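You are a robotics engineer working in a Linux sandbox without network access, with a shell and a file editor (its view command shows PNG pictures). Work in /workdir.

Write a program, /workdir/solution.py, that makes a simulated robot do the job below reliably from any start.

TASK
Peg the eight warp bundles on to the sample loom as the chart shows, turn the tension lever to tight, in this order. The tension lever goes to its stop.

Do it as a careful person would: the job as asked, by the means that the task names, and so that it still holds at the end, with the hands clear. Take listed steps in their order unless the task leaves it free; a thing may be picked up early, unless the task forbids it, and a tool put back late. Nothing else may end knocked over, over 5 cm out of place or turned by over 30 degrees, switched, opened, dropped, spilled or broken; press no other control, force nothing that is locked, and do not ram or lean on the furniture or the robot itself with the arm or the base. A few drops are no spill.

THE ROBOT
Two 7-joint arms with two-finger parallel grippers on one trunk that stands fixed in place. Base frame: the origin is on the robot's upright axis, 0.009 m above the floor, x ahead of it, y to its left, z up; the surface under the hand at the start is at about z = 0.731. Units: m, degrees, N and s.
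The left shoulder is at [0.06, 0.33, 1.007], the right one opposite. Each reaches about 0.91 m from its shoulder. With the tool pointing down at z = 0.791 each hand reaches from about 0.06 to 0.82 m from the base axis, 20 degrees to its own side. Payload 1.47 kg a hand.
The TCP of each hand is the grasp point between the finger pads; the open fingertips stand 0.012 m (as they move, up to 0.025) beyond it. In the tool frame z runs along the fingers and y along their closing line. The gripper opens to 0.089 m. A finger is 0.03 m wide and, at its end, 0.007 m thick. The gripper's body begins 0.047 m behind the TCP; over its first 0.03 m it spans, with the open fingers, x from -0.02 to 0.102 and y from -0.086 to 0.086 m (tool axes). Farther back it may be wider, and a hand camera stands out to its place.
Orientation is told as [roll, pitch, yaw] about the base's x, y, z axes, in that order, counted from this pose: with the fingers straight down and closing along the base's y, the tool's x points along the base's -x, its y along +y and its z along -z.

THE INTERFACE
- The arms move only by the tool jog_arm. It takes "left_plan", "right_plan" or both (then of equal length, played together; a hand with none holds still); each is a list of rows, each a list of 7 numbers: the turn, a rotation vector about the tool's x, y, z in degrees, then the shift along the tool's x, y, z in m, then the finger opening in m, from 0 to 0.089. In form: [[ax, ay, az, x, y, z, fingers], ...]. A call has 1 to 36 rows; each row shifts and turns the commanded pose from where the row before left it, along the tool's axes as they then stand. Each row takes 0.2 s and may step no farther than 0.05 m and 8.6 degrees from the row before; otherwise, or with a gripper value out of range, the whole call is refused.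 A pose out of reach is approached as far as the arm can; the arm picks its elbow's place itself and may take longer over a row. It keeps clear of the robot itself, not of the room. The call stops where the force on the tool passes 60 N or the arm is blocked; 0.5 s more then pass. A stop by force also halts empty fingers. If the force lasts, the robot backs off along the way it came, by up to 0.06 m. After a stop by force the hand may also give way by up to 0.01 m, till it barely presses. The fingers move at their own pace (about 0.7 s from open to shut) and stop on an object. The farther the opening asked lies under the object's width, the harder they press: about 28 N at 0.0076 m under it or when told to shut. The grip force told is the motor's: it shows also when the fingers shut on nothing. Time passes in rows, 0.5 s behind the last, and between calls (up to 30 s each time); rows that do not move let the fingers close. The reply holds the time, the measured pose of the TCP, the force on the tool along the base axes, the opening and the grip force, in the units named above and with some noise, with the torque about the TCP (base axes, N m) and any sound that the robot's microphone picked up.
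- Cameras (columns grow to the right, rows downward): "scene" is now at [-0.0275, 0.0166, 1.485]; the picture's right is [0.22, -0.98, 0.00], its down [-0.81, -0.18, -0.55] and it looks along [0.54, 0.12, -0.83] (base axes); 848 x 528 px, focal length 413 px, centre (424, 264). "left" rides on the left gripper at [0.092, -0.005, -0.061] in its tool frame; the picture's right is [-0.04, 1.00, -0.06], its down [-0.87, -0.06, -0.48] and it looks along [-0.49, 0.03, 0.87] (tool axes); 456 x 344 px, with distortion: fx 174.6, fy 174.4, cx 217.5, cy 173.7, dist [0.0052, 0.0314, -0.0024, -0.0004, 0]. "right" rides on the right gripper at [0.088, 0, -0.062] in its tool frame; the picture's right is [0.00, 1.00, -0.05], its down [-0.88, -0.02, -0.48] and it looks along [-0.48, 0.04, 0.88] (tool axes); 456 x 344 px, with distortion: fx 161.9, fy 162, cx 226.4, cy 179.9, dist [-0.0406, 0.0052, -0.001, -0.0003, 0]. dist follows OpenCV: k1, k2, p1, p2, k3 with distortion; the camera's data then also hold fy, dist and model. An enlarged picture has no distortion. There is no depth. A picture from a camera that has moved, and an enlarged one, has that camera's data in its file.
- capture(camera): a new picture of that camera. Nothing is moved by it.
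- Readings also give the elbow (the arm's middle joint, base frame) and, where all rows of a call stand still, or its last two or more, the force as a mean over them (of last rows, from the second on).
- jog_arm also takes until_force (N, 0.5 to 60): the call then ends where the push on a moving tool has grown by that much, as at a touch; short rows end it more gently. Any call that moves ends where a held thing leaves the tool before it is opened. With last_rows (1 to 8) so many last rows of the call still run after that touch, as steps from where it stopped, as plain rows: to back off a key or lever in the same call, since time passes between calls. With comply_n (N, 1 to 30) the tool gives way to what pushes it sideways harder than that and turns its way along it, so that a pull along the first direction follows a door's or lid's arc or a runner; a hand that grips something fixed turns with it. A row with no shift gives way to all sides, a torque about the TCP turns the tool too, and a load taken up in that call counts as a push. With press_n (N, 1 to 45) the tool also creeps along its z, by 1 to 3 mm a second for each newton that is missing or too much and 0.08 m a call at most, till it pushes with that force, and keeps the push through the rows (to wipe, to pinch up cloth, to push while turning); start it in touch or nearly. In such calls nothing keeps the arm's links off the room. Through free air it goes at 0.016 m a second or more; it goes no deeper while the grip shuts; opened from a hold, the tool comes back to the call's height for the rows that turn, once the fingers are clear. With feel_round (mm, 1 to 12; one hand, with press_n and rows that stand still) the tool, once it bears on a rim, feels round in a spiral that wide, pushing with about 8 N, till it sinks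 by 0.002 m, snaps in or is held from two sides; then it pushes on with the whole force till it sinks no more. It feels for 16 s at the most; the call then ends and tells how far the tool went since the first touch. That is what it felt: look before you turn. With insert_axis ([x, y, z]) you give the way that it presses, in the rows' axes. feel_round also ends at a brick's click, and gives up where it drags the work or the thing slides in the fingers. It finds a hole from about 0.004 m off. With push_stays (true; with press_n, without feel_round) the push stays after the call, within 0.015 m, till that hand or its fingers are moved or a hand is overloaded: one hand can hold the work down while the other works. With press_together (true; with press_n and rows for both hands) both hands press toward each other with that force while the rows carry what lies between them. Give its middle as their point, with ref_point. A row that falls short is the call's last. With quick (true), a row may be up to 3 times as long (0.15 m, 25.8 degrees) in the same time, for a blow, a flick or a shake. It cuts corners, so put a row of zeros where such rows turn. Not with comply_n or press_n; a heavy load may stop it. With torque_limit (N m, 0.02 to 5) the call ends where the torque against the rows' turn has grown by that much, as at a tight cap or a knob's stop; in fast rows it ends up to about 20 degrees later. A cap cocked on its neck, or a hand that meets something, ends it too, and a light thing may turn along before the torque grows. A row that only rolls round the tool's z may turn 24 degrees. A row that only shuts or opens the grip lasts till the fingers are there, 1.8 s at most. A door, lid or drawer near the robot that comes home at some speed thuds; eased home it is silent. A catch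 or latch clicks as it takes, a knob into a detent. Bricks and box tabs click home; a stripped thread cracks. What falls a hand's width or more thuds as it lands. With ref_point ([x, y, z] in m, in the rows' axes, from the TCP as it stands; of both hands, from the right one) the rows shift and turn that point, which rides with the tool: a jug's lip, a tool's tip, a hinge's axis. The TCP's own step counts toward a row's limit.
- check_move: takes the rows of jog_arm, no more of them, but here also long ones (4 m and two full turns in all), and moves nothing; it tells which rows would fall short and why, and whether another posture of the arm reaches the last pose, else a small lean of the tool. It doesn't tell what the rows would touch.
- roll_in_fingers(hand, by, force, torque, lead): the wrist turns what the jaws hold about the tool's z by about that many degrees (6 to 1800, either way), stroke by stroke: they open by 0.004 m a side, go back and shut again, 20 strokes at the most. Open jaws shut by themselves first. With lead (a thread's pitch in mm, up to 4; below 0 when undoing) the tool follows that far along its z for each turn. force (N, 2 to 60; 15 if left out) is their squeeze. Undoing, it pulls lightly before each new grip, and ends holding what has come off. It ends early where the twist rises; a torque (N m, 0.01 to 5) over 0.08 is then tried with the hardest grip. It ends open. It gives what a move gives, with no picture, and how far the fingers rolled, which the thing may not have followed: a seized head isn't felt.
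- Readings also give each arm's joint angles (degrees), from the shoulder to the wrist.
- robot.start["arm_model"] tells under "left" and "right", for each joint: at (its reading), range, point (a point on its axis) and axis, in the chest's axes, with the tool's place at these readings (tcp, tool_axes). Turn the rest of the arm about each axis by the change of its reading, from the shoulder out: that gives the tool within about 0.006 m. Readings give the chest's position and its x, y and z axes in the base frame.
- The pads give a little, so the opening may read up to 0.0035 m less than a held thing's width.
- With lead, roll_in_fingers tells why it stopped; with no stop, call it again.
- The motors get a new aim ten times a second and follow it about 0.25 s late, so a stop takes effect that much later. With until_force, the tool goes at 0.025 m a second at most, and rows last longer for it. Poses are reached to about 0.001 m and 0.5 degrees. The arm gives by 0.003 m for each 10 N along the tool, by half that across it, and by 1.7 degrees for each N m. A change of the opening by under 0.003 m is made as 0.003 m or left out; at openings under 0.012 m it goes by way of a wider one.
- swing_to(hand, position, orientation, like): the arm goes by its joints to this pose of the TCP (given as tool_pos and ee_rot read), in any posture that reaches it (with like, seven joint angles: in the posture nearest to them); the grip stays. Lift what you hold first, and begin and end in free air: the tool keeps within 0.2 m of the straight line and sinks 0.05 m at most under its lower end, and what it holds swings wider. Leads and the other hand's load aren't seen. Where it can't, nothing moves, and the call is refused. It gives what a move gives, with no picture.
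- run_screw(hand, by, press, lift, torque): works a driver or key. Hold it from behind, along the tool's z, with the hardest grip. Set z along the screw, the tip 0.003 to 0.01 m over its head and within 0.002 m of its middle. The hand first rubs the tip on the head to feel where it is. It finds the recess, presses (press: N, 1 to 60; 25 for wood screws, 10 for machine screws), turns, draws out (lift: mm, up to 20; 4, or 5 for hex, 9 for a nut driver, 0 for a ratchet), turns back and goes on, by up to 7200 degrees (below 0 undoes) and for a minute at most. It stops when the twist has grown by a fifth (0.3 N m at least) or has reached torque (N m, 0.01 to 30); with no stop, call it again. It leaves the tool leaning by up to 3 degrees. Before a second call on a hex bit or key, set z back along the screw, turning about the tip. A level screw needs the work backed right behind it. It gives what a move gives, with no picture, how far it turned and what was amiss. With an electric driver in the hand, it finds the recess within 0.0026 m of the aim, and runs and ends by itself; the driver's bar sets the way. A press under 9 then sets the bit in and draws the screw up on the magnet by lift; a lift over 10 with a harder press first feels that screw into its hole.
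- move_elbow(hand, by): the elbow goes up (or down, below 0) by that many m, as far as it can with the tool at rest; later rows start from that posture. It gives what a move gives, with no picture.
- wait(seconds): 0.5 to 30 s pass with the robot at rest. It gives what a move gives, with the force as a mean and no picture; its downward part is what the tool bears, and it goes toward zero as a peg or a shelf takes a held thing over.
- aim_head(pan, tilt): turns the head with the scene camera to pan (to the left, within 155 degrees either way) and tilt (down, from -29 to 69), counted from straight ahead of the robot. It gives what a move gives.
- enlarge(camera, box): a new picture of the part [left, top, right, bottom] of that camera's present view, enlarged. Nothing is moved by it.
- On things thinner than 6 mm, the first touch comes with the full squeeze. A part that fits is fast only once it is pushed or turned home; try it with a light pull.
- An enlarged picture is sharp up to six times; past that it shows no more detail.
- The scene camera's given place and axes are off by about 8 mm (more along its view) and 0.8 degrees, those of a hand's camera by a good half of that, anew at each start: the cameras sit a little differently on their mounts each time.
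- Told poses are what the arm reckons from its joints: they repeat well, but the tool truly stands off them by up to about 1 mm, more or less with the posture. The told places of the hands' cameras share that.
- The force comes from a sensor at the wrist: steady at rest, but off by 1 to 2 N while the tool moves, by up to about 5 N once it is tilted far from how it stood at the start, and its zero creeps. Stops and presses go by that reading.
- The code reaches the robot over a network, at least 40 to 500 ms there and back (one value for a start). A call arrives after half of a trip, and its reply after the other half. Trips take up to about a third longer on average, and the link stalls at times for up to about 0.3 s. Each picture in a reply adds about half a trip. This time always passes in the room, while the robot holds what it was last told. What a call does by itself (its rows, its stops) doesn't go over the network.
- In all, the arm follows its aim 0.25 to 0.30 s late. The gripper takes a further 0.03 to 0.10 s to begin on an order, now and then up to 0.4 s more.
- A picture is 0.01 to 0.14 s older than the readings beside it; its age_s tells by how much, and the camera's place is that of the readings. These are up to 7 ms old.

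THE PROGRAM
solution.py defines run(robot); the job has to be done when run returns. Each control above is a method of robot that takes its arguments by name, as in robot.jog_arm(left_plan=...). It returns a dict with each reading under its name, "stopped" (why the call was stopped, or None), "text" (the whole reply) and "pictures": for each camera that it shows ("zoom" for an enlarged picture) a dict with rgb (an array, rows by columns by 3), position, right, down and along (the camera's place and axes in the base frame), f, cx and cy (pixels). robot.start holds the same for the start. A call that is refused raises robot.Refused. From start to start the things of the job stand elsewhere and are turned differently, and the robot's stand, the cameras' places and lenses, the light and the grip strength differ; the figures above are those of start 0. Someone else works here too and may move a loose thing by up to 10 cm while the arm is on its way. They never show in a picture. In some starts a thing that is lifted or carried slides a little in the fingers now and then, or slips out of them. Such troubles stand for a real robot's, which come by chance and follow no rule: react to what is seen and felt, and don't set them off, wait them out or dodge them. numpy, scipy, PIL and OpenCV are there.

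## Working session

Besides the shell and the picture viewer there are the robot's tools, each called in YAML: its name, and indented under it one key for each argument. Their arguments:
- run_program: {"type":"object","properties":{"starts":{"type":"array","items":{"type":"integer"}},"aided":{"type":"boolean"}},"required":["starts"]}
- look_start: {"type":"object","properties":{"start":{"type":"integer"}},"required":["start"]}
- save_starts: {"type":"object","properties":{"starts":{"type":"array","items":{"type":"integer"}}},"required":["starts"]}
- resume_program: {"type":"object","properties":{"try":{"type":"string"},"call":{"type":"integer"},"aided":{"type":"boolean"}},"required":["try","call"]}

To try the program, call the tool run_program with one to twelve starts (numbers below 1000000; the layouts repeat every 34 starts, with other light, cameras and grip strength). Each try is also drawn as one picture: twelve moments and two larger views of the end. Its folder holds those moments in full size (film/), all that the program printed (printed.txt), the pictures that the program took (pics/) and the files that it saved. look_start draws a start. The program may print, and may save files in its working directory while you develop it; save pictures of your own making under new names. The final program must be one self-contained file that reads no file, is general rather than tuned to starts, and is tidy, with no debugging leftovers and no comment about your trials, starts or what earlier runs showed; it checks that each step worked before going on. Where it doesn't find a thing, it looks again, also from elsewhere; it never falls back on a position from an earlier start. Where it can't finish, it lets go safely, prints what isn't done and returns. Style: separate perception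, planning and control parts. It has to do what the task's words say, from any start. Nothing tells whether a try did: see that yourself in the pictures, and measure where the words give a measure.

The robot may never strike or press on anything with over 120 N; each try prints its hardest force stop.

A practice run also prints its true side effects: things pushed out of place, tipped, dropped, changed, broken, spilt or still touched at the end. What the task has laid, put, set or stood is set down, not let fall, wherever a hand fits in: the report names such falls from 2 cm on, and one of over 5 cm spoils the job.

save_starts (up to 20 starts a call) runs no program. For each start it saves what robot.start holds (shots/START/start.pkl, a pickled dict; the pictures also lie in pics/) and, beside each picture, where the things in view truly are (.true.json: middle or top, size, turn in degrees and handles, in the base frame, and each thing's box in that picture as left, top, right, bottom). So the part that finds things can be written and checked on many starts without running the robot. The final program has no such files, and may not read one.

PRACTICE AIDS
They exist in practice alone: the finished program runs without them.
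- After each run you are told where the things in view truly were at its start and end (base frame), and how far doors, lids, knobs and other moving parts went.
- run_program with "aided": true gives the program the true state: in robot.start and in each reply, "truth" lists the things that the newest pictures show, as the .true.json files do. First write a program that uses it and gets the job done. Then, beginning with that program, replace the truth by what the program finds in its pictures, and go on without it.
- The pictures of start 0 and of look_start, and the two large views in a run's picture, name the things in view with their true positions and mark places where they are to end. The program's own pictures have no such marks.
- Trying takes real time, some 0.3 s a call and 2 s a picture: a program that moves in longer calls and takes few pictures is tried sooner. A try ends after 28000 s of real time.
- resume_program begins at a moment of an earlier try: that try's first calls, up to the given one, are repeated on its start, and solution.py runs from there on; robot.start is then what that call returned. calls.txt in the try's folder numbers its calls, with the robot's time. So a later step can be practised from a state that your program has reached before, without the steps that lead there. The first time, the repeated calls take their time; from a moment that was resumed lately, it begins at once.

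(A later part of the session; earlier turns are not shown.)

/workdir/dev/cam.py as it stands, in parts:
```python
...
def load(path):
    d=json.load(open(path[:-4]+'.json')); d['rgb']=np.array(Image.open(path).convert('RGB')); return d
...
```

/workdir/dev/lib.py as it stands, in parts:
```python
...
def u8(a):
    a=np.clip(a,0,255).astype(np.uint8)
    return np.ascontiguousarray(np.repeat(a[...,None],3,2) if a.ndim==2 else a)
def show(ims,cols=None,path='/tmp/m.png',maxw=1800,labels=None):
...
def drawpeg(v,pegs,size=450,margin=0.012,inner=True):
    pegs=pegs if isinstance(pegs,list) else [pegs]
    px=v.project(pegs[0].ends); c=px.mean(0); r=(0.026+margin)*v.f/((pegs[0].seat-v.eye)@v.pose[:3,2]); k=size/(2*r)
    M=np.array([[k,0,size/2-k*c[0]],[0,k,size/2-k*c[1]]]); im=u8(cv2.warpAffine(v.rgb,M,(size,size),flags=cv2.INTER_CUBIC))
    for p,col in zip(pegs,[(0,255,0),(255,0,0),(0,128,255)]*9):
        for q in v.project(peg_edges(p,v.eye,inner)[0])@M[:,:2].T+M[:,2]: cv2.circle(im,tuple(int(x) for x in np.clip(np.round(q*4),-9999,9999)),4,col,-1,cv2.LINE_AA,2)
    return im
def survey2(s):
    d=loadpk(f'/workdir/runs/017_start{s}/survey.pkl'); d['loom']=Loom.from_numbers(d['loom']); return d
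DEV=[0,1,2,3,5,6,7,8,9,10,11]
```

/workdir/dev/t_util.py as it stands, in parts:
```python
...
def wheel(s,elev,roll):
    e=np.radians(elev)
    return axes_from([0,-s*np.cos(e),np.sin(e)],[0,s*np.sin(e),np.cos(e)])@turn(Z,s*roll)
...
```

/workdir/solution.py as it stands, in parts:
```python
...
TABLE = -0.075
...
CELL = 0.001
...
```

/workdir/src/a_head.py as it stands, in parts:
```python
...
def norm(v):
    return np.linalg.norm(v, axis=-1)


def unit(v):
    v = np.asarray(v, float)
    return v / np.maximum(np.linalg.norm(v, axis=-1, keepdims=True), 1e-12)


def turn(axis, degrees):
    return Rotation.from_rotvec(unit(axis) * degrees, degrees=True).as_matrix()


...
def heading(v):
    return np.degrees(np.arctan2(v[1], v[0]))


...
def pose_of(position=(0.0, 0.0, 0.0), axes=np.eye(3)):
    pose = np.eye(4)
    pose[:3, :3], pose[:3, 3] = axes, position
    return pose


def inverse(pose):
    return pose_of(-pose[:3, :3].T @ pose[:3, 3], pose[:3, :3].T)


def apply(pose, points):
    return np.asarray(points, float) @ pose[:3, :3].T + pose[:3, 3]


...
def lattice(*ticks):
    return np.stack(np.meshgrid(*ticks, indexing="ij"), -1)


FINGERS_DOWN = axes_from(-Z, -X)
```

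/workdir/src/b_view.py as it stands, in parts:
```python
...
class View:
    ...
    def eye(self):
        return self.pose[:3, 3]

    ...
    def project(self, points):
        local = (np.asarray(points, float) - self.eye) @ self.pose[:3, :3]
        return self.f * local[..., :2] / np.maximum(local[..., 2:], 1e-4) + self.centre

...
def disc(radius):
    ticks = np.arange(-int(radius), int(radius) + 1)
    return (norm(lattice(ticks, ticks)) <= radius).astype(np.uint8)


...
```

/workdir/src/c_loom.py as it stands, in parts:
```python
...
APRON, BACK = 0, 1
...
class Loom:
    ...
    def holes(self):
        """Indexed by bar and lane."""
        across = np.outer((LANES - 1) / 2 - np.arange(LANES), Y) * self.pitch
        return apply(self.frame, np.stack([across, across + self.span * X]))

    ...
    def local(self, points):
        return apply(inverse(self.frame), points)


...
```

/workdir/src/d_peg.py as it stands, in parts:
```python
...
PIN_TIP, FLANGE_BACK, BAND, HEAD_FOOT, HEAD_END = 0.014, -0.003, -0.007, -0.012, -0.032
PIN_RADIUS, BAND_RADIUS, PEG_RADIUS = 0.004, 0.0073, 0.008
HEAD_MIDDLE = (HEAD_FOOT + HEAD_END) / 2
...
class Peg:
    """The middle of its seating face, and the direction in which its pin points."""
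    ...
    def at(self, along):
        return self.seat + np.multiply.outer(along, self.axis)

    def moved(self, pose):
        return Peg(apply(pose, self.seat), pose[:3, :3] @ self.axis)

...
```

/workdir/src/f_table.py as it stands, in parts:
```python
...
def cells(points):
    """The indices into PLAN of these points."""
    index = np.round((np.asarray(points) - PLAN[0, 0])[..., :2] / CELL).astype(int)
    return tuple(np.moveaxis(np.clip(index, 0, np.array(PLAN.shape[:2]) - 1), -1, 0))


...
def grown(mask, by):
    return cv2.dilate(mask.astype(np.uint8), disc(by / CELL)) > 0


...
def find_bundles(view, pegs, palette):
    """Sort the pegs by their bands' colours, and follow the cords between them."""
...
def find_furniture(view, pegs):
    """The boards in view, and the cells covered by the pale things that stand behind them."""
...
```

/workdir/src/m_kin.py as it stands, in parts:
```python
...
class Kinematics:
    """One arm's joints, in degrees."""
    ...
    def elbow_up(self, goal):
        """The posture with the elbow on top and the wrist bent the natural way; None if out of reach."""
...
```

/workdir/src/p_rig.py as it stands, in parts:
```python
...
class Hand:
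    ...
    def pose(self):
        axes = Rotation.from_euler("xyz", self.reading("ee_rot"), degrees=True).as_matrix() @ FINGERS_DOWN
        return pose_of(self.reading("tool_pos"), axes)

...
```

View /tmp/m.png

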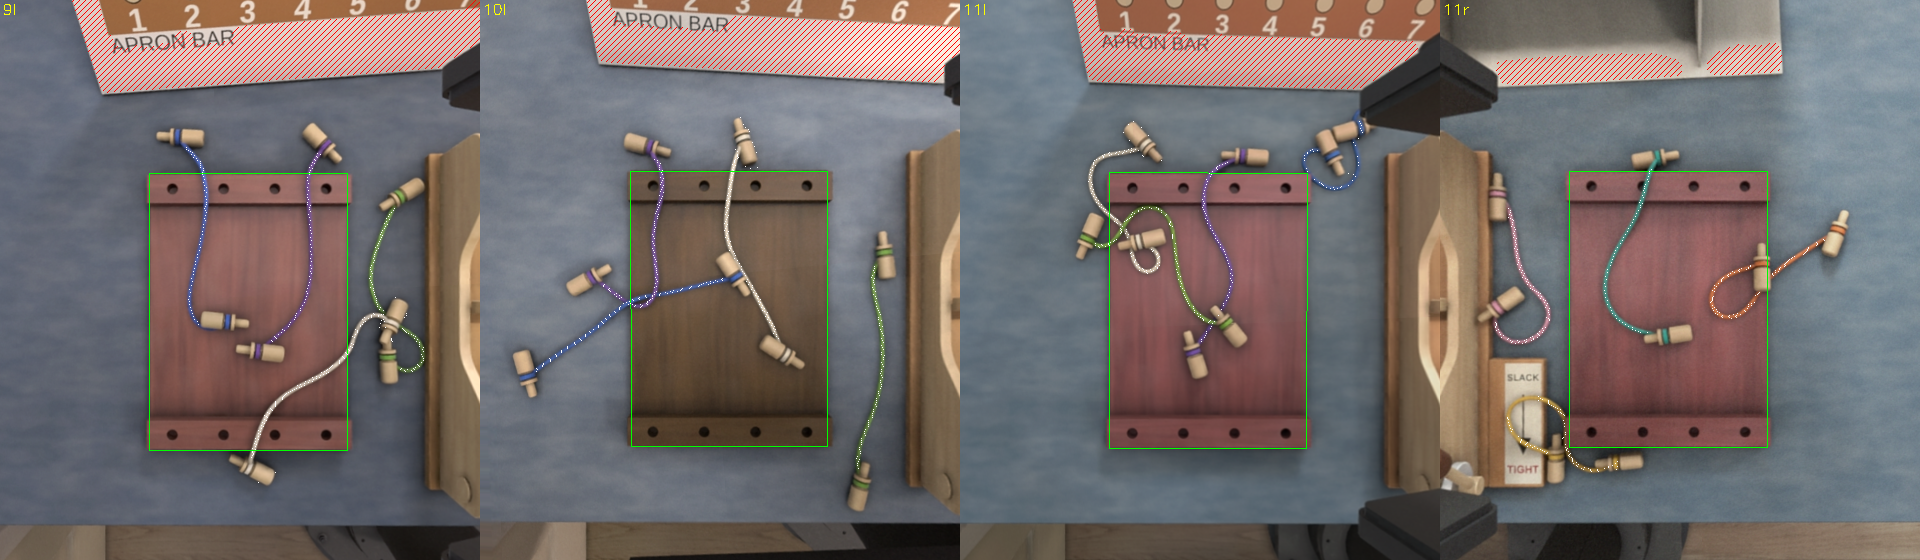

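```bash
cd /workdir && cat > src/n_grasp.py <<'E'
# ======================================================================================
# Planning: taking a peg off the table (all in the loom's frame)
# ======================================================================================

FINGERTIP = 0.0245
PICK_OPENING = 0.026
APPROACH = 0.09

# From x, to x, from y, to y, top: base, apron bar, back bar, raddle, label plate, lever.
LOOM_BLOCKS = ((-0.067, 0.270, -0.150, 0.150, -0.065), (-0.067, 0.016, -0.138, 0.138, 0.0),
               (0.212, 0.255, -0.138, 0.138, 0.0), (0.108, 0.122, -0.128, 0.128, 0.022),
               (-0.067, 0.060, -0.205, -0.150, -0.065), (-0.066, 0.020, -0.173, -0.138, 0.065))


@dataclass
class Grasp:
    pose: np.ndarray
    peg: Peg
    cost: float


def block(x0, x1, y0, y1, top):
    x, y, _ = np.moveaxis(PLAN, -1, 0)
    return np.where((x > x0) & (x < x1) & (y > y0) & (y < y1), top, TABLE)


def ground_heights(loom, boards, pale, strung):
    """The height of everything but the loose bundles, for each cell of PLAN."""
    walls = np.interp(PLAN[..., 0], [0.025, 0.07, 0.16, 0.195], [0.008, -0.03, -0.03, 0.008])
    layers = [block(*numbers) for numbers in LOOM_BLOCKS] + [block(-0.067, 0.27, y, y + 0.012, walls) for y in (-0.139, 0.127)]
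    for frame, half in boards:
        inset = half - np.abs(apply(inverse(frame), PLAN)[..., :2])
        layers.append(TABLE + (inset.min(-1) > 0.0) * np.where(inset[..., 0] < 0.029, 0.021, 0.006))
    behind = ndimage.distance_transform_edt(np.maximum.accumulate(grown(pale, 0.02), 0)) * CELL
    layers.append(TABLE + np.clip(4.0 * (behind - 0.018), 0.0, 0.3))
    for _, y, _ in loom.local(loom.holes[APRON, list(strung)]):
        layers.append(block(-PEG_RADIUS, loom.span + PEG_RADIUS, y - PEG_RADIUS, y + PEG_RADIUS, -HEAD_END))
    return np.max(layers, 0).astype(np.float32)


def gripper_points(opening):
    """Points, in tool axes, on the ends of the fingers and on the rest of the hand."""
    w, both = opening / 2, np.array([[-1.0], [1.0]])
    ends = [lattice(np.linspace(-0.015, 0.015, 7), (both * (w + np.array(ys))).ravel(), [z])
            for ys, z in (([0.0, 0.007], FINGERTIP), ([0.014], 0.0165))]
    rest = [lattice([-0.018, 0.0, 0.018], [-w - y, w + y], [z])
            for y, z in ((0.014, 0.0), (0.014, -0.015), (0.02, -0.022), (0.027, -0.029), (0.039, -0.033), (0.051, -0.037),
                         (0.051, -0.06))]
    rest += [lattice(np.linspace(-0.03, 0.105, 10), np.linspace(-0.052, 0.052, 8), [-0.047]),
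             lattice([-0.05, 0.03, 0.11], [-0.055, 0.055], [-0.09, -0.15, -0.25])]
    return [np.vstack([part.reshape(-1, 3) for part in parts]) for parts in (ends, rest)]


class Terrain:
    """What the gripper has to keep clear of: the ground and these pegs."""

    def __init__(self, ground, pegs=()):
        heights = ground.copy()
        for peg in pegs:
            for along in np.arange(HEAD_END, PIN_TIP, CELL / 2):
                radius = PEG_RADIUS if along < 0.0 else PIN_RADIUS
                across = np.linspace(-radius, radius, 35)
                where = cells(peg.at(along) + np.outer(across, unit(np.cross(peg.axis, Z))))
                heights[where] = np.maximum(heights[where], peg.at(along)[2] + np.sqrt(radius ** 2 - across ** 2))
        self.tight, self.safe, self.wide = (cv2.dilate(heights, disc(margin / CELL)) for margin in (0.001, 0.003, 0.008))

    def clearance(self, poses, opening, tight=False):
        """How far the gripper could sink from each of these poses."""
        poses, gaps = np.reshape(poses, (-1, 4, 4)), []
        ends, rest = gripper_points(opening)
        for points, heights, margin in ((ends, self.tight if tight else self.safe, 0.0015), (rest, self.wide, 0.006)):
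            placed = points @ poses[:, :3, :3].transpose(0, 2, 1) + poses[:, None, :3, 3]
            gaps.append(np.min(placed[..., 2] - heights[cells(placed)], 1) - margin)
        return np.minimum(*gaps)


def settled(peg, eye, ground):
    """The peg, moved along the line of sight to a height at which it can lie on this ground."""
    middle = peg.at(HEAD_MIDDLE)
    floor = ground[cells(peg.at([HEAD_END + 0.004, HEAD_MIDDLE, BAND]))].min() + PEG_RADIUS
    height = floor if middle[2] < floor + 0.007 else middle[2]
    return peg.moved(pose_of((middle - eye) * (height - middle[2]) / (middle[2] - eye[2])))


def grasp_choices(peg, terrain, cords):
    """Ways to pinch the peg's head from above, with their costs, cheapest first."""
    angles = lattice([0, 180], [0, -15, 15, -30, 30], [0, -10, 10, -20, 20, -32, 32], [0, -7, 7, -14, 14]).reshape(-1, 4)
    axes = Rotation.from_euler("ZYX", np.column_stack([heading(peg.axis) + angles[:, 0] + angles[:, 1], angles[:, 2:]]),
                               degrees=True).as_matrix() @ FINGERS_DOWN
    places = lattice(HEAD_MIDDLE + np.array([-0.013, -0.009, -0.005, 0.0, 0.006, 0.012]), [0.0, -0.003, 0.003]).reshape(-1, 2)
    which, where = lattice(range(len(angles)), range(len(places))).reshape(-1, 2).T
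    (_, yaw, pitch, roll), (along, aside) = angles[which].T, places[where].T
    poses = np.tile(np.eye(4), (len(which), 1, 1))
    poses[:, :3, :3] = axes[which]
    poses[:, :3, 3] = peg.at(along) + np.outer(aside, unit(np.cross(peg.axis, Z))) - 0.014 * poses[:, :3, 2]
    poses[:, 2, 3] -= np.minimum(terrain.clearance(poses, PICK_OPENING, tight=True), 0.0)

    def in_tool(points):
        return np.moveaxis((points - poses[:, None, :3, 3]) @ poses[:, :3, :3], -1, 0)

    x, _, z = in_tool(peg.at(np.arange(HEAD_END + 0.002, HEAD_FOOT, 0.001)))
    hold = np.mean((np.abs(x) < 0.014) * np.clip((FINGERTIP - 0.0015 - z) / 0.005, 0.0, 1.0), 1)
    x, y, _ = in_tool(cords[norm((cords - peg.at(HEAD_MIDDLE))[:, :2]) < 0.035][::2])
    pinched = np.sum((np.abs(x) < 0.016) & (np.abs(y) > 0.006) & (np.abs(y) < PICK_OPENING / 2 + 0.006), 1)
    cramped = terrain.clearance(poses, PICK_OPENING) < -0.002
    costs = (4.0 * (1.0 - hold) ** 2 + np.minimum(pinched / 30.0, 2.5) + 0.7 * cramped + (yaw / 35.0) ** 2
             + (pitch / 50.0) ** 2 + (roll / 22.0) ** 2 + (aside / 0.006) ** 2 + ((along + 0.026) / 0.025) ** 2)
    return [Grasp(poses[k], peg, costs[k]) for k in np.argsort(costs) if hold[k] > 0.2]


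def best_grasp(peg, terrain, cords, strain):
    """The cheapest grasp that can be approached; None if there is none. `strain` gives the arm's cost of a pose."""
    best, tried = None, set()
    for grasp in grasp_choices(peg, terrain, cords):
        if best is not None and grasp.cost > best.cost or len(tried) > 60:
            break
        way = [grasp.pose @ pose_of(-back * Z) for back in np.arange(0.01, APPROACH + 0.01, 0.01)]
        if grasp.pose[:3, :3].tobytes() in tried or terrain.clearance(way, PICK_OPENING, tight=True).min() < 0.0:
            continue
        tried.add(grasp.pose[:3, :3].tobytes())
        grasp.cost += max(strain(grasp.pose), strain(way[-1]))
        if grasp.cost < (np.inf if best is None else best.cost):
            best = grasp
    return best


E
cat > dev/e_grasp.py <<'E'
exec(open('/workdir/dev/lib.py').read()); exec(open('/workdir/dev/t_util.py').read())
R=pickle.load(open('/tmp/pegs.pkl','rb'))
def kin(s):
    S=pickle.load(open(f'/workdir/shots/{s}/start.pkl','rb')); chest=pose_of(S['chest position'],np.array(S['chest axes']).T)
    return {n:Kinematics(S['arm_model'][n],chest) for n in ('left','right')}
K=kin(0); print(K['left'].limits.T)
for n,sg in (('left',1),('right',-1)):
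    for lab,p in (('top',pose_of([0.45,-0.1,1.49],wheel(sg,0,-180))),('top0',pose_of([0.45,-0.1,1.49],wheel(sg,0,0))),('wait',pose_of([0.45,-0.1+sg*0.08,1.25],wheel(sg,0,-180))),('catch',pose_of([0.45,-0.1,1.22],wheel(sg,70,-180))),('face',pose_of([0.45,-0.1+sg*0.08,1.22],wheel(sg,-10,0))),('ins',pose_of([0.55,0.1,0.85],wheel(sg,-70,0))),('survey',pose_of([0.55,0.1+sg*0.3,1.1],turn(Z,-sg*90)@FINGERS_DOWN))):
        print(n,lab,K[n].elbow_up(p))
ims=[]
for s in DEV:
  d=survey2(s); K=kin(s)
  for h in ('left','right'):
    v=d[h]; pal=d['palette']; lo=d['loom']; pegs=[Peg(f[0],f[1]) for f in R[s,h] if f[2]>0.55]
    B=find_bundles(v,pegs,pal); boards,pale=find_furniture(v,pegs); t0=time.time(); G=ground_heights(lo,boards,pale,[])
    dz=[round((p.at(HEAD_MIDDLE)[2]-G[cells(p.at(HEAD_MIDDLE))]-PEG_RADIUS)*1000) for p in pegs]
    for b in B: b.pegs=[settled(p,v.eye,G) for p in b.pegs]
    pegs=[p for b in B for p in b.pegs]; cords=np.vstack([b.cord for b in B])
    def strain(p):
        q=K[h].elbow_up(lo.frame@p); return np.inf if q is None or q[3]<20 else 0
    gs=[[best_grasp(p,Terrain(G,[q for q in pegs if q is not p]),cords,strain) for p in b.pegs] for b in B]
    print(s,h,round(time.time()-t0,1),dz,[[None if g is None else round(float(g.cost),1) for g in x] for x in gs])
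E
timeout 550 python3 dev/e_grasp.py
```

```text
[[-175. -116. -175.   -3. -175.  -95. -175.]
 [ 175.  118.  175.  181.  175.  178.  175.]]
left top [ 29.9857   1.1281   0.      73.1226  81.1115  61.2737 108.0278]
left top0 [ 29.9744   1.1579   0.      73.0837  81.1106  61.2858 -71.9639]
left wait [ 18.0074 -13.1422   0.     120.8181  95.6291  72.8996  71.4749]
left catch [ 39.7927  28.2876   0.     115.5603 160.2162 129.032   35.715 ]
left face [  19.2161  -13.0973    0.      119.654    85.4403   68.9173 -104.0158]
left ins [ 19.6068  18.3213   0.     116.4321  28.7787  42.0095 -91.471 ]
left survey [-8.1166  3.7698  0.     90.6525 -0.0006 85.5736 81.8581]
right top [ -3.0638  -8.7879   0.      83.4574  90.8059  92.9237 105.3476]
right top0 [ -3.0639  -8.7974   0.      83.479   90.8054  92.924  -74.6645]
right wait [-16.9754 -13.5918   0.     121.2599  84.7204 106.1232  71.5812]
right catch [ 15.908   14.7138   0.     138.51   147.0402 142.8041  45.7744]
right face [ -15.6575  -14.1843    0.      119.7783   75.8833  102.0533 -108.4706]
right ins [ 37.3315  34.2216   0.      93.3119  23.7207  42.5113 -68.8573]
right survey [ 14.8453   6.1956   0.      87.6745   0.001   86.1229 104.8683]
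0 left 1.2 [5, 5, 0, 4, 6, 3, 3, 4] [[2.4, None], [0.4, 1.1], [0.7, 2.0], [2.3, 0.9]]
0 right 1.1 [5, 3, 3, 3, 5, 1, 1, 4] [[None, None], [0.0, None], [0.0, 0.4], [1.1, 6.4]]
1 left 1.2 [5, 4, 3, 4, 5, 2, 0, -2] [[0.0, 0.3], [0.0, 0.7], [0.0, 1.0], [1.9, 0.2]]
1 right 1.3 [7, -1, 4, 3, -6, 1, 0, 1] [[0.1, 0.9], [1.0, 0.4], [3.7, None], [None, 0.0]]
2 left 1.2 [4, 1, 2, -1, 3, 1, -3, 1] [[1.5, 0.0], [0.0, 0.2], [0.2, 0.3], [0.0, 0.0]]
2 right 1.2 [3, 6, 4, 8, 2, 3, 1, 5] [[1.0, 0.4], [0.0, 0.0], [0.3, None], [2.8, 2.5]]
3 left 1.2 [4, 4, 2, 5, 2, -2, 1, 4] [[0.2, 0.8], [0.0, 0.7], [0.0, 0.8], [0.1, 0.9]]
3 right 1.1 [-1, 4, 3, 5, 0, 5, 1] [[0.0, 3.7], [1.6, 0.8], [3.1], [0.0, 0.0]]
5 left 1.1 [2, -1, -1, 3, -2, 1, 0, 0] [[0.5, None], [0.0, 0.5], [0.0, 0.0], [0.4, 0.0]]
5 right 1.1 [2, 3, 3, -1, 1, 1, 2, 1] [[0.5, 0.2], [0.6, 1.3], [None, None], [0.0, 0.0]]
6 left 1.2 [3, 1, 3, 2, 3, 1, 1, 5] [[0.2, None], [0.3, 1.5], [0.2, None], [0.0, 1.1]]
6 right 1.2 [4, 4, 7, 3, 6, 4, 0, 3] [[0.5, 1.7], [0.0, 3.4], [None, 2.6], [1.7, 0.8]]
7 left 1.1 [2, 3, 3, 1, -6, -2, 1, 3] [[1.4, 0.7], [1.3, 3.3], [0.8, 0.0], [0.9, 1.5]]
7 right 1.2 [5, 2, -3, 1, 3, 0, 3, 4] [[1.5, 0.2], [0.9, 0.6], [0.0, None], [2.0, 0.0]]
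8 left 1.2 [1, 6, -3, -1, -1, 2, 3, 2] [[0.6, 0.5], [0.8, 0.9], [2.3, 1.9], [3.0, 0.0]]
8 right 1.2 [4, 0, 4, 3, 3, 2, 0, 3] [[1.0, 1.5], [0.8, 0.9], [6.0, 1.7], [0.7, None]]
9 left 1.1 [4, 2, 5, 2, 3, 4, 1, 2] [[0.6, 0.2], [0.0, 3.1], [1.3, 1.5], [1.7, 2.1]]
9 right 1.2 [4, 4, 3, 1, -1, 5, 2, -3] [[0.0, None], [0.0, 0.2], [0.7, 1.4], [0.4, 1.7]]
10 left 1.2 [3, 2, 3, 1, 5, 0, 2, 0] [[0.2, 0.6], [0.9, 1.8], [None, 1.2], [0.0, 0.4]]
10 right 1.1 [2, 5, 3, -1, 4, 0, 0, -5] [[0.0, 1.6], [1.1, 0.2], [1.1, 0.0], [1.6, None]]
11 left 1.0 [4, 4, 1, -3, 2, -1, 4] [[2.3, 0.0], [0.0, None], [0.8, 1.3], [1.2]]
11 right 1.0 [0, 1, 6, 4, 5, 6, -2] [[0.0, None], [0.7, 0.8], [1.4, None], [None]]
```

```bash
cd /workdir && cat > dev/e_grasp.py <<'E'
exec(open('/workdir/dev/lib.py').read()); exec(open('/workdir/dev/t_util.py').read())
R=pickle.load(open('/tmp/pegs.pkl','rb'))
def kin(s):
    S=pickle.load(open(f'/workdir/shots/{s}/start.pkl','rb')); chest=pose_of(S['chest position'],np.array(S['chest axes']).T)
    return {n:Kinematics(S['arm_model'][n],chest) for n in ('left','right')}
ims=[];labs=[]
for s in DEV:
  d=survey2(s); K=kin(s)
  for h in ('left','right'):
    v=d[h]; pal=d['palette']; lo=d['loom']; pegs=[Peg(f[0],f[1]) for f in R[s,h] if f[2]>0.55]
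    B=find_bundles(v,pegs,pal); boards,pale=find_furniture(v,pegs); t0=time.time(); G=ground_heights(lo,boards,pale,[])
    for b in B: b.pegs=[settled(p,v.eye,G) for p in b.pegs]
    pegs=[p for b in B for p in b.pegs]; cords=np.vstack([b.cord for b in B])
    def strain(p):
        q=K[h].elbow_up(lo.frame@p); return 10 if q is None or q[3]<20 else 0
    for p in pegs:
        g=best_grasp(p,Terrain(G,[q for q in pegs if q is not p]),cords,strain)
        if g is None or g.cost>3.2:
            ims.append(drawpeg(v,p,230,0.025,False)); labs.append(f'{s}{h[0]} {None if g is None else round(g.cost,1)} r={norm((apply(lo.frame,p.seat)-K[h].shoulder)[:2]):.2f}')
show(ims,8,labels=labs,maxw=1900)
E
rm -f /tmp/m.png; timeout 550 python3 dev/e_grasp.py
```

```text
(no output)
```

View /tmp/m.png

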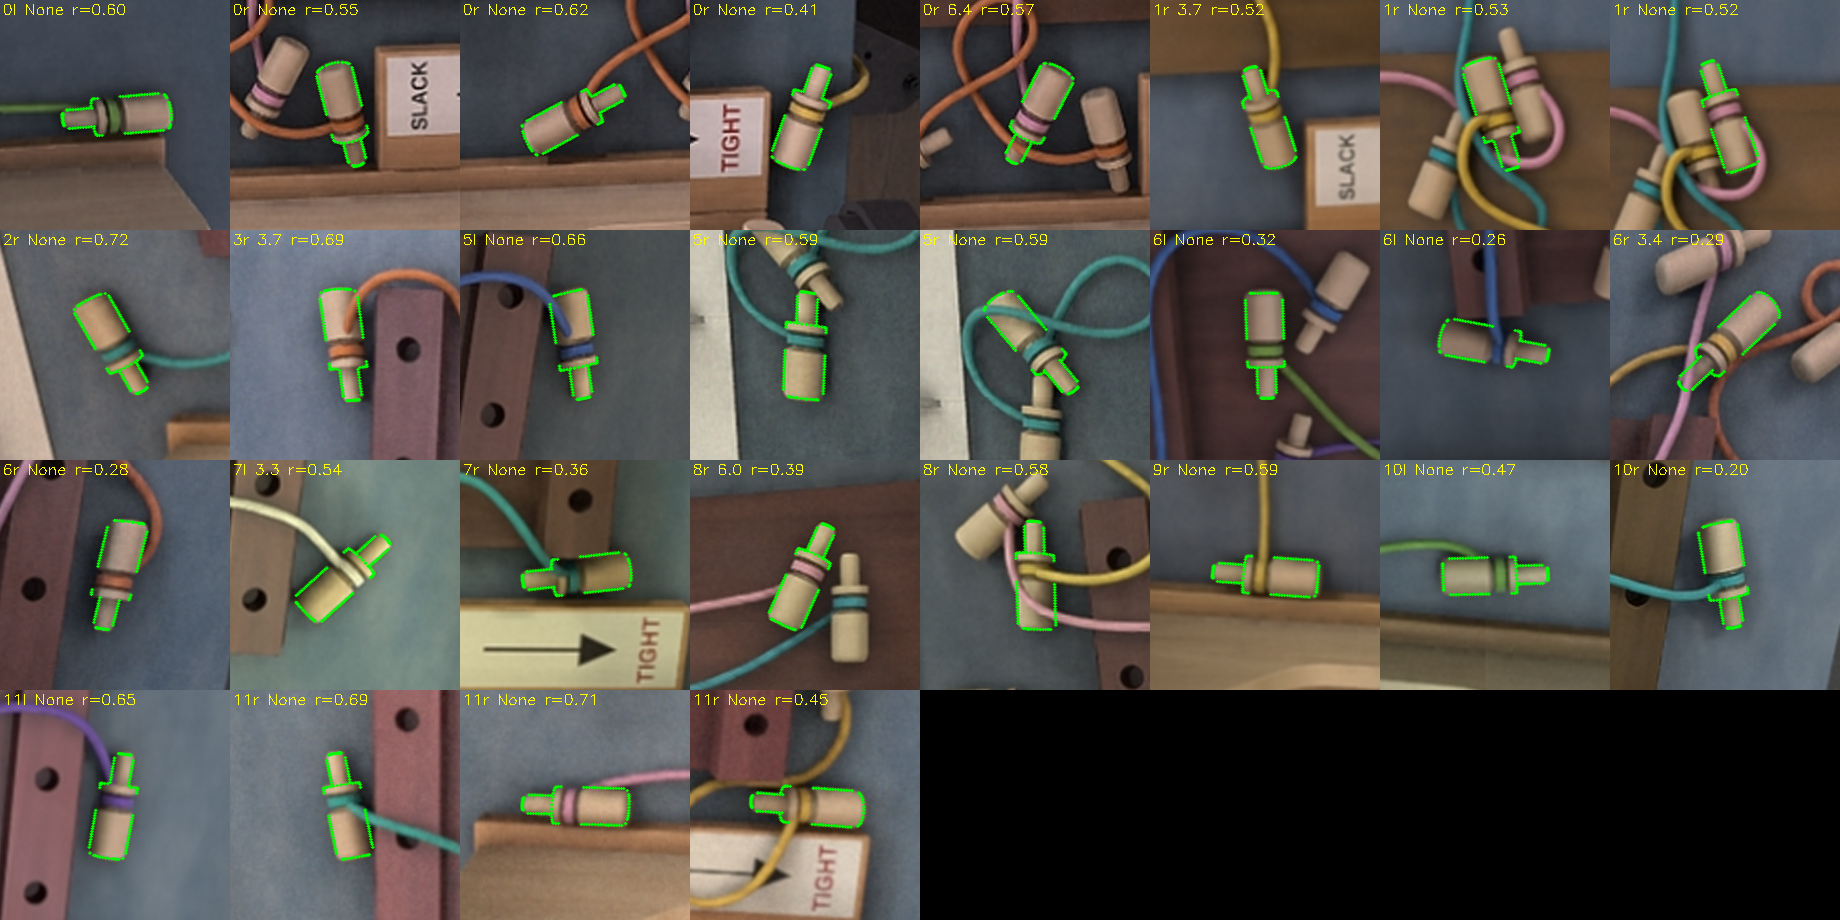

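```bash
cd /workdir; cut -c1-220 runs/015_start0/printed.txt; cut -c1-200 runs/016_start0/printed.txt; cut -c1-200 runs/013_start0/printed.txt
```

```text
left [-0.173   0.0678  0.    ]
right [-0.1015 -0.2838  0.    ]
-0.003 left 80.4 [-0.6  0.  -1.4] [-0.1 -2.3  3.3] [ 0.19  0.07 -0.01] 0.0156 None ["left joints allow a turn about the tool's z of: [80.0, -260.0]"]
-0.007 left 81.7 [-0.6 -0.5 -4.9] [-0.3 -2.4  4.3] [ 0.09  0.16 -0.04] 0.0156 None ["left joints allow a turn about the tool's z of: [90.0, -260.0]"]
-0.01 left 82.8 [-0.5 -0.5 -6.1] [-1.8 -1.7  8.1] [ 0.12  0.23 -0.04] 0.0156 None ["left joints allow a turn about the tool's z of: [90.0, -260.0]"]
-0.012 left 83.9 [-0.5 -0.4 -6.8] [-4.2 -1.1 12.1] [ 0.18  0.33 -0.05] 0.0156 None ["left joints allow a turn about the tool's z of: [90.0, -260.0]"]
-0.014 left 85.5 [ -0.2  -0.5 -12. ] [-6.8 -1.  16.8] [ 0.25  0.46 -0.04] 0.0156 None ["left joints allow a turn about the tool's z of: [90.0, -260.0]", 'heard: snap']
-0.016 left 86.6 [ -0.1  -0.6 -12.1] [-8.1 -1.7 21.1] [ 0.29  0.48 -0.04] 0.0156 None ["left joints allow a turn about the tool's z of: [90.0, -260.0]"]
-0.018 left 87.8 [  0.1  -0.6 -12.1] [-10.   -0.6  25.6] [ 0.27  0.5  -0.04] 0.0156 None ["left joints allow a turn about the tool's z of: [90.0, -260.0]"]
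-0.021 left 89.5 [ -0.2  -1.1 -17. ] [-13.6   0.1  34.9] [ 0.16  0.55 -0.06] 0.0156 None ["left joints allow a turn about the tool's z of: [90.0, -260.0]"]
back left 90.4 [ -0.5  -1.  -17.1] [-11.4  -3.2  27.6] [ 0.02  0.45 -0.08] 0.0156 None ["left joints allow a turn about the tool's z of: [90.0, -260.0]"]
pull left 91.3 [ -0.5  -1.  -17.1] [-9.4 -4.2 22.9] [ 0.21  0.46 -0.02] 0.0156 None ["left joints allow a turn about the tool's z of: [90.0, -260.0]"]
-0.003 right 93.8 [ 0.  -0.3 -2.5] [ 1.5 -0.2  0.8] [-0.05 -0.03  0.  ] 0.0156 None ["right joints allow a turn about the tool's z of: [260.0, -120.0]"]
-0.007 right 94.9 [ 0.6 -0.8 -4.4] [ 1.  -1.6  3.6] [-0.09  0.07  0.01] 0.0156 None ["right joints allow a turn about the tool's z of: [260.0, -120.0]"]
-0.01 right 96.0 [ 0.9 -0.2 -5.4] [-0.9 -3.   7. ] [-0.1   0.13  0.02] 0.0156 None ["right joints allow a turn about the tool's z of: [260.0, -120.0]"]
-0.012 right 97.5 [ 0.9 -0.3 -9. ] [ 0.1 -2.6  9.1] [-0.11  0.04  0.  ] 0.0156 None ["right joints allow a turn about the tool's z of: [260.0, -120.0]"]
-0.014 right 98.4 [ 0.9 -0.3 -9.4] [-0.9 -3.2 11.2] [-0.14  0.11  0.01] 0.0156 None ["right joints allow a turn about the tool's z of: [260.0, -120.0]"]
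-0.016 right 100.0 [  0.9   0.5 -11.1] [-2.3 -4.1 17.8] [-0.16  0.17  0.  ] 0.0156 None ["right joints allow a turn about the tool's z of: [260.0, -120.0]"]
-0.018 right 101.4 [  1.1   1.  -15.1] [-2.7 -3.7 19.4] [-0.09  0.11  0.02] 0.0156 None ["right joints allow a turn about the tool's z of: [260.0, -120.0]", 'heard: snap']
-0.021 right 102.5 [  1.1   1.1 -15.1] [-3.1 -4.1 23. ] [-0.07  0.17  0.03] 0.0156 None ["right joints allow a turn about the tool's z of: [260.0, -120.0]"]
back right 103.4 [  0.9   0.9 -15.2] [-2.1 -3.9 21.4] [0.04 0.11 0.  ] 0.0156 None ["right joints allow a turn about the tool's z of: [260.0, -120.0]"]
pull right 104.4 [  0.9   0.8 -15.2] [-1.  -3.3 19.4] [0.05 0.06 0.01] 0.0156 None ["right joints allow a turn about the tool's z of: [260.0, -120.0]"]
[-0.0822  0.0253 -0.2014] [ 0.0005 -0.0094 -1.    ] 0.7905164535053147
[0.2548 0.7212 0.2044] [-0.0076 -0.0352 -0.9994] 0.7814081629105083
 right 123.8 [0.4262 0.0136 0.8547] w 0.0216 F [-0.6 -2.4  0.5] q [  31   37    5   85   16   88 -150]  []
30 31.6 82.7 [-3.4 -1.1  0.5] None
25 27.2 82.8 [-5.6  0.2  0.4] None
20 21.8 82.7 [-5.6 -0.7  0.6] None
15 17.4 82.9 [-5.2  0.1  0.5] None
10 12.4 83.1 [-5.7 -0.9  0.2] None
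5 7.2 83.1 [-5.1 -0.8  0.9] None
0 2.4 83.0 [-5.9 -0.7  0.7] None
-5 -2.2 83.1 [-5.  -2.5 -0.9] None
-10 -7.1 83.0 [-5.  -2.6 -0.5] None
-15 -12.0 83.0 [-5.1 -2.9 -0.9] None
-20 -17.3 82.8 [-4.9 -2.8 -0.3] None
-25 -22.4 82.5 [-4.4 -4.6 -1.1] None
-30 -24.0 82.6 [-12.   -3.3  -0. ] None
-35 -24.9 82.6 [-20.2  -4.7   2.5] None
 left 11.6 [0.5949 0.538  0.7654] w 0.0156 F [-0.6 -0.6  2.6] q [ -22   35    1  103    0   42 -100]  []
 left 23.7 [0.4998 0.25   1.2499] w 0.0156 F [ 0.7 -1.2  0. ] q [-12   2  11  70  21 108 -85]  []
 left 28.3 [0.4996 0.0198 1.4697] w 0.0156 F [ 2.2 -4.1  2.1] q [ -8   0  18  77  88  80 -77]  []
swing 0.7 [np.float64(0.91), np.float64(0.9), np.float64(0.9)] Peg(seat=array([ 0.5006, -0.0094,  1.253 ]), axis=array([0.128 , 0.2044, 0.9705]))
pre right 33.0 [ 0.4985 -0.0422  1.1801] w 0.0601 F [ 0.   0.7 -1.1] q [  7  23   9 126 134 129  38]  []
below Peg(seat=array([ 0.5009, -0.0079,  1.2533]), axis=array([0.076 , 0.2341, 0.9692])) 0.8164347596423771
both Peg(seat=array([ 0.501 , -0.0093,  1.2525]), axis=array([0.1249, 0.206 , 0.9706])) 0.6599770941388899
caught right 36.0 [ 0.4979 -0.0204  1.2139] w 0.0165 F [-0.3  0.5 -1.5] q [  8  20  12 125 138 124  40]  []
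held right Peg(seat=array([-0.0122,  0.0002,  0.0441]), axis=array([-0.2879,  0.025 ,  0.9573])) 0.77
True
 left 42.6 [0.4991 0.0212 1.266 ] w 0.0156 F [ 1.7 -3.6  2.7] q [ -6  -6  14 112  94  82  74]  []
 right 42.6 [ 0.4995 -0.0368  1.4552] w 0.0161 F [ 0.   0.5 -0.6] q [ -2  -1   9  80  89  83 101]  []
held right Peg(seat=array([-0.0122, -0.0002,  0.045 ]), axis=array([-0.2615,  0.0202,  0.965 ])) 0.68
 left 44.4 [0.4997 0.0211 1.248 ] w 0.0156 F [ 1.9 -3.6  2.5] q [ -6  -6  14 114  94  82  72]  []
 left 48.3 [0.4996 0.091  1.2481] w 0.0596 F [ 1.9 -3.9  2.4] q [-10  -7   8 115  90  92  72]  []
swing 0.7 [np.float64(0.8), np.float64(0.8), np.float64(0.79)] Peg(seat=array([ 0.4959, -0.0031,  1.2285]), axis=array([-0.2123, -0.1243,  0.9693]))
pre left 53.2 [0.5006 0.0251 1.1544] w 0.0596 F [ 1.6 -1.3  3.5] q [ -2  33  23 122 128 128  30]  []
below Peg(seat=array([ 0.4955, -0.0047,  1.2289]), axis=array([-0.215 , -0.1177,  0.9695])) 0.7756505640832916
both Peg(seat=array([ 0.4958, -0.0047,  1.2292]), axis=array([-0.2164, -0.1219,  0.9687])) 0.7210489441912766
caught left 56.5 [0.5001 0.0035 1.1904] w 0.0156 F [ 1.6 -1.6  4. ] q [ -2  29  26 121 133 124  32]  []
held left Peg(seat=array([-0.0028,  0.0006,  0.0253]), axis=array([-0.6846, -0.0125,  0.7288])) 0.73
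 left 56.5 [0.5001 0.0035 1.1904] w 0.0156 F [ 1.6 -1.6  4. ] q [ -2  29  26 121 133 124  32]  []
 right 56.5 [ 0.4998 -0.037   1.4551] w 0.0161 F [ 0.5  0.4 -1.1] q [ -2  -1   9  80  89  83 101]  []
```

```bash
cd /workdir && cat > /tmp/a.py <<'E'
exec(open('/workdir/dev/lib.py').read())
ims=[]
for s in DEV[:8]:
    v=survey2(s)['lever']; im=u8(v.rgb); piv=np.array([-0.046,-0.157,-0.018])
    for a in (35,):
        for r in (0,0.03,0.06,0.076,0.092): cv2.circle(im,tuple(v.project(piv+turn(Y,a)@Z*r).astype(int).tolist()),3,(0,255,0),-1)
    ims.append(cv2.resize(im,None,fx=420/im.shape[1],fy=420/im.shape[1],interpolation=cv2.INTER_AREA))
show(ims,4)
E
rm -f /tmp/m.png; python3 /tmp/a.py
```

```text
(no output)
```

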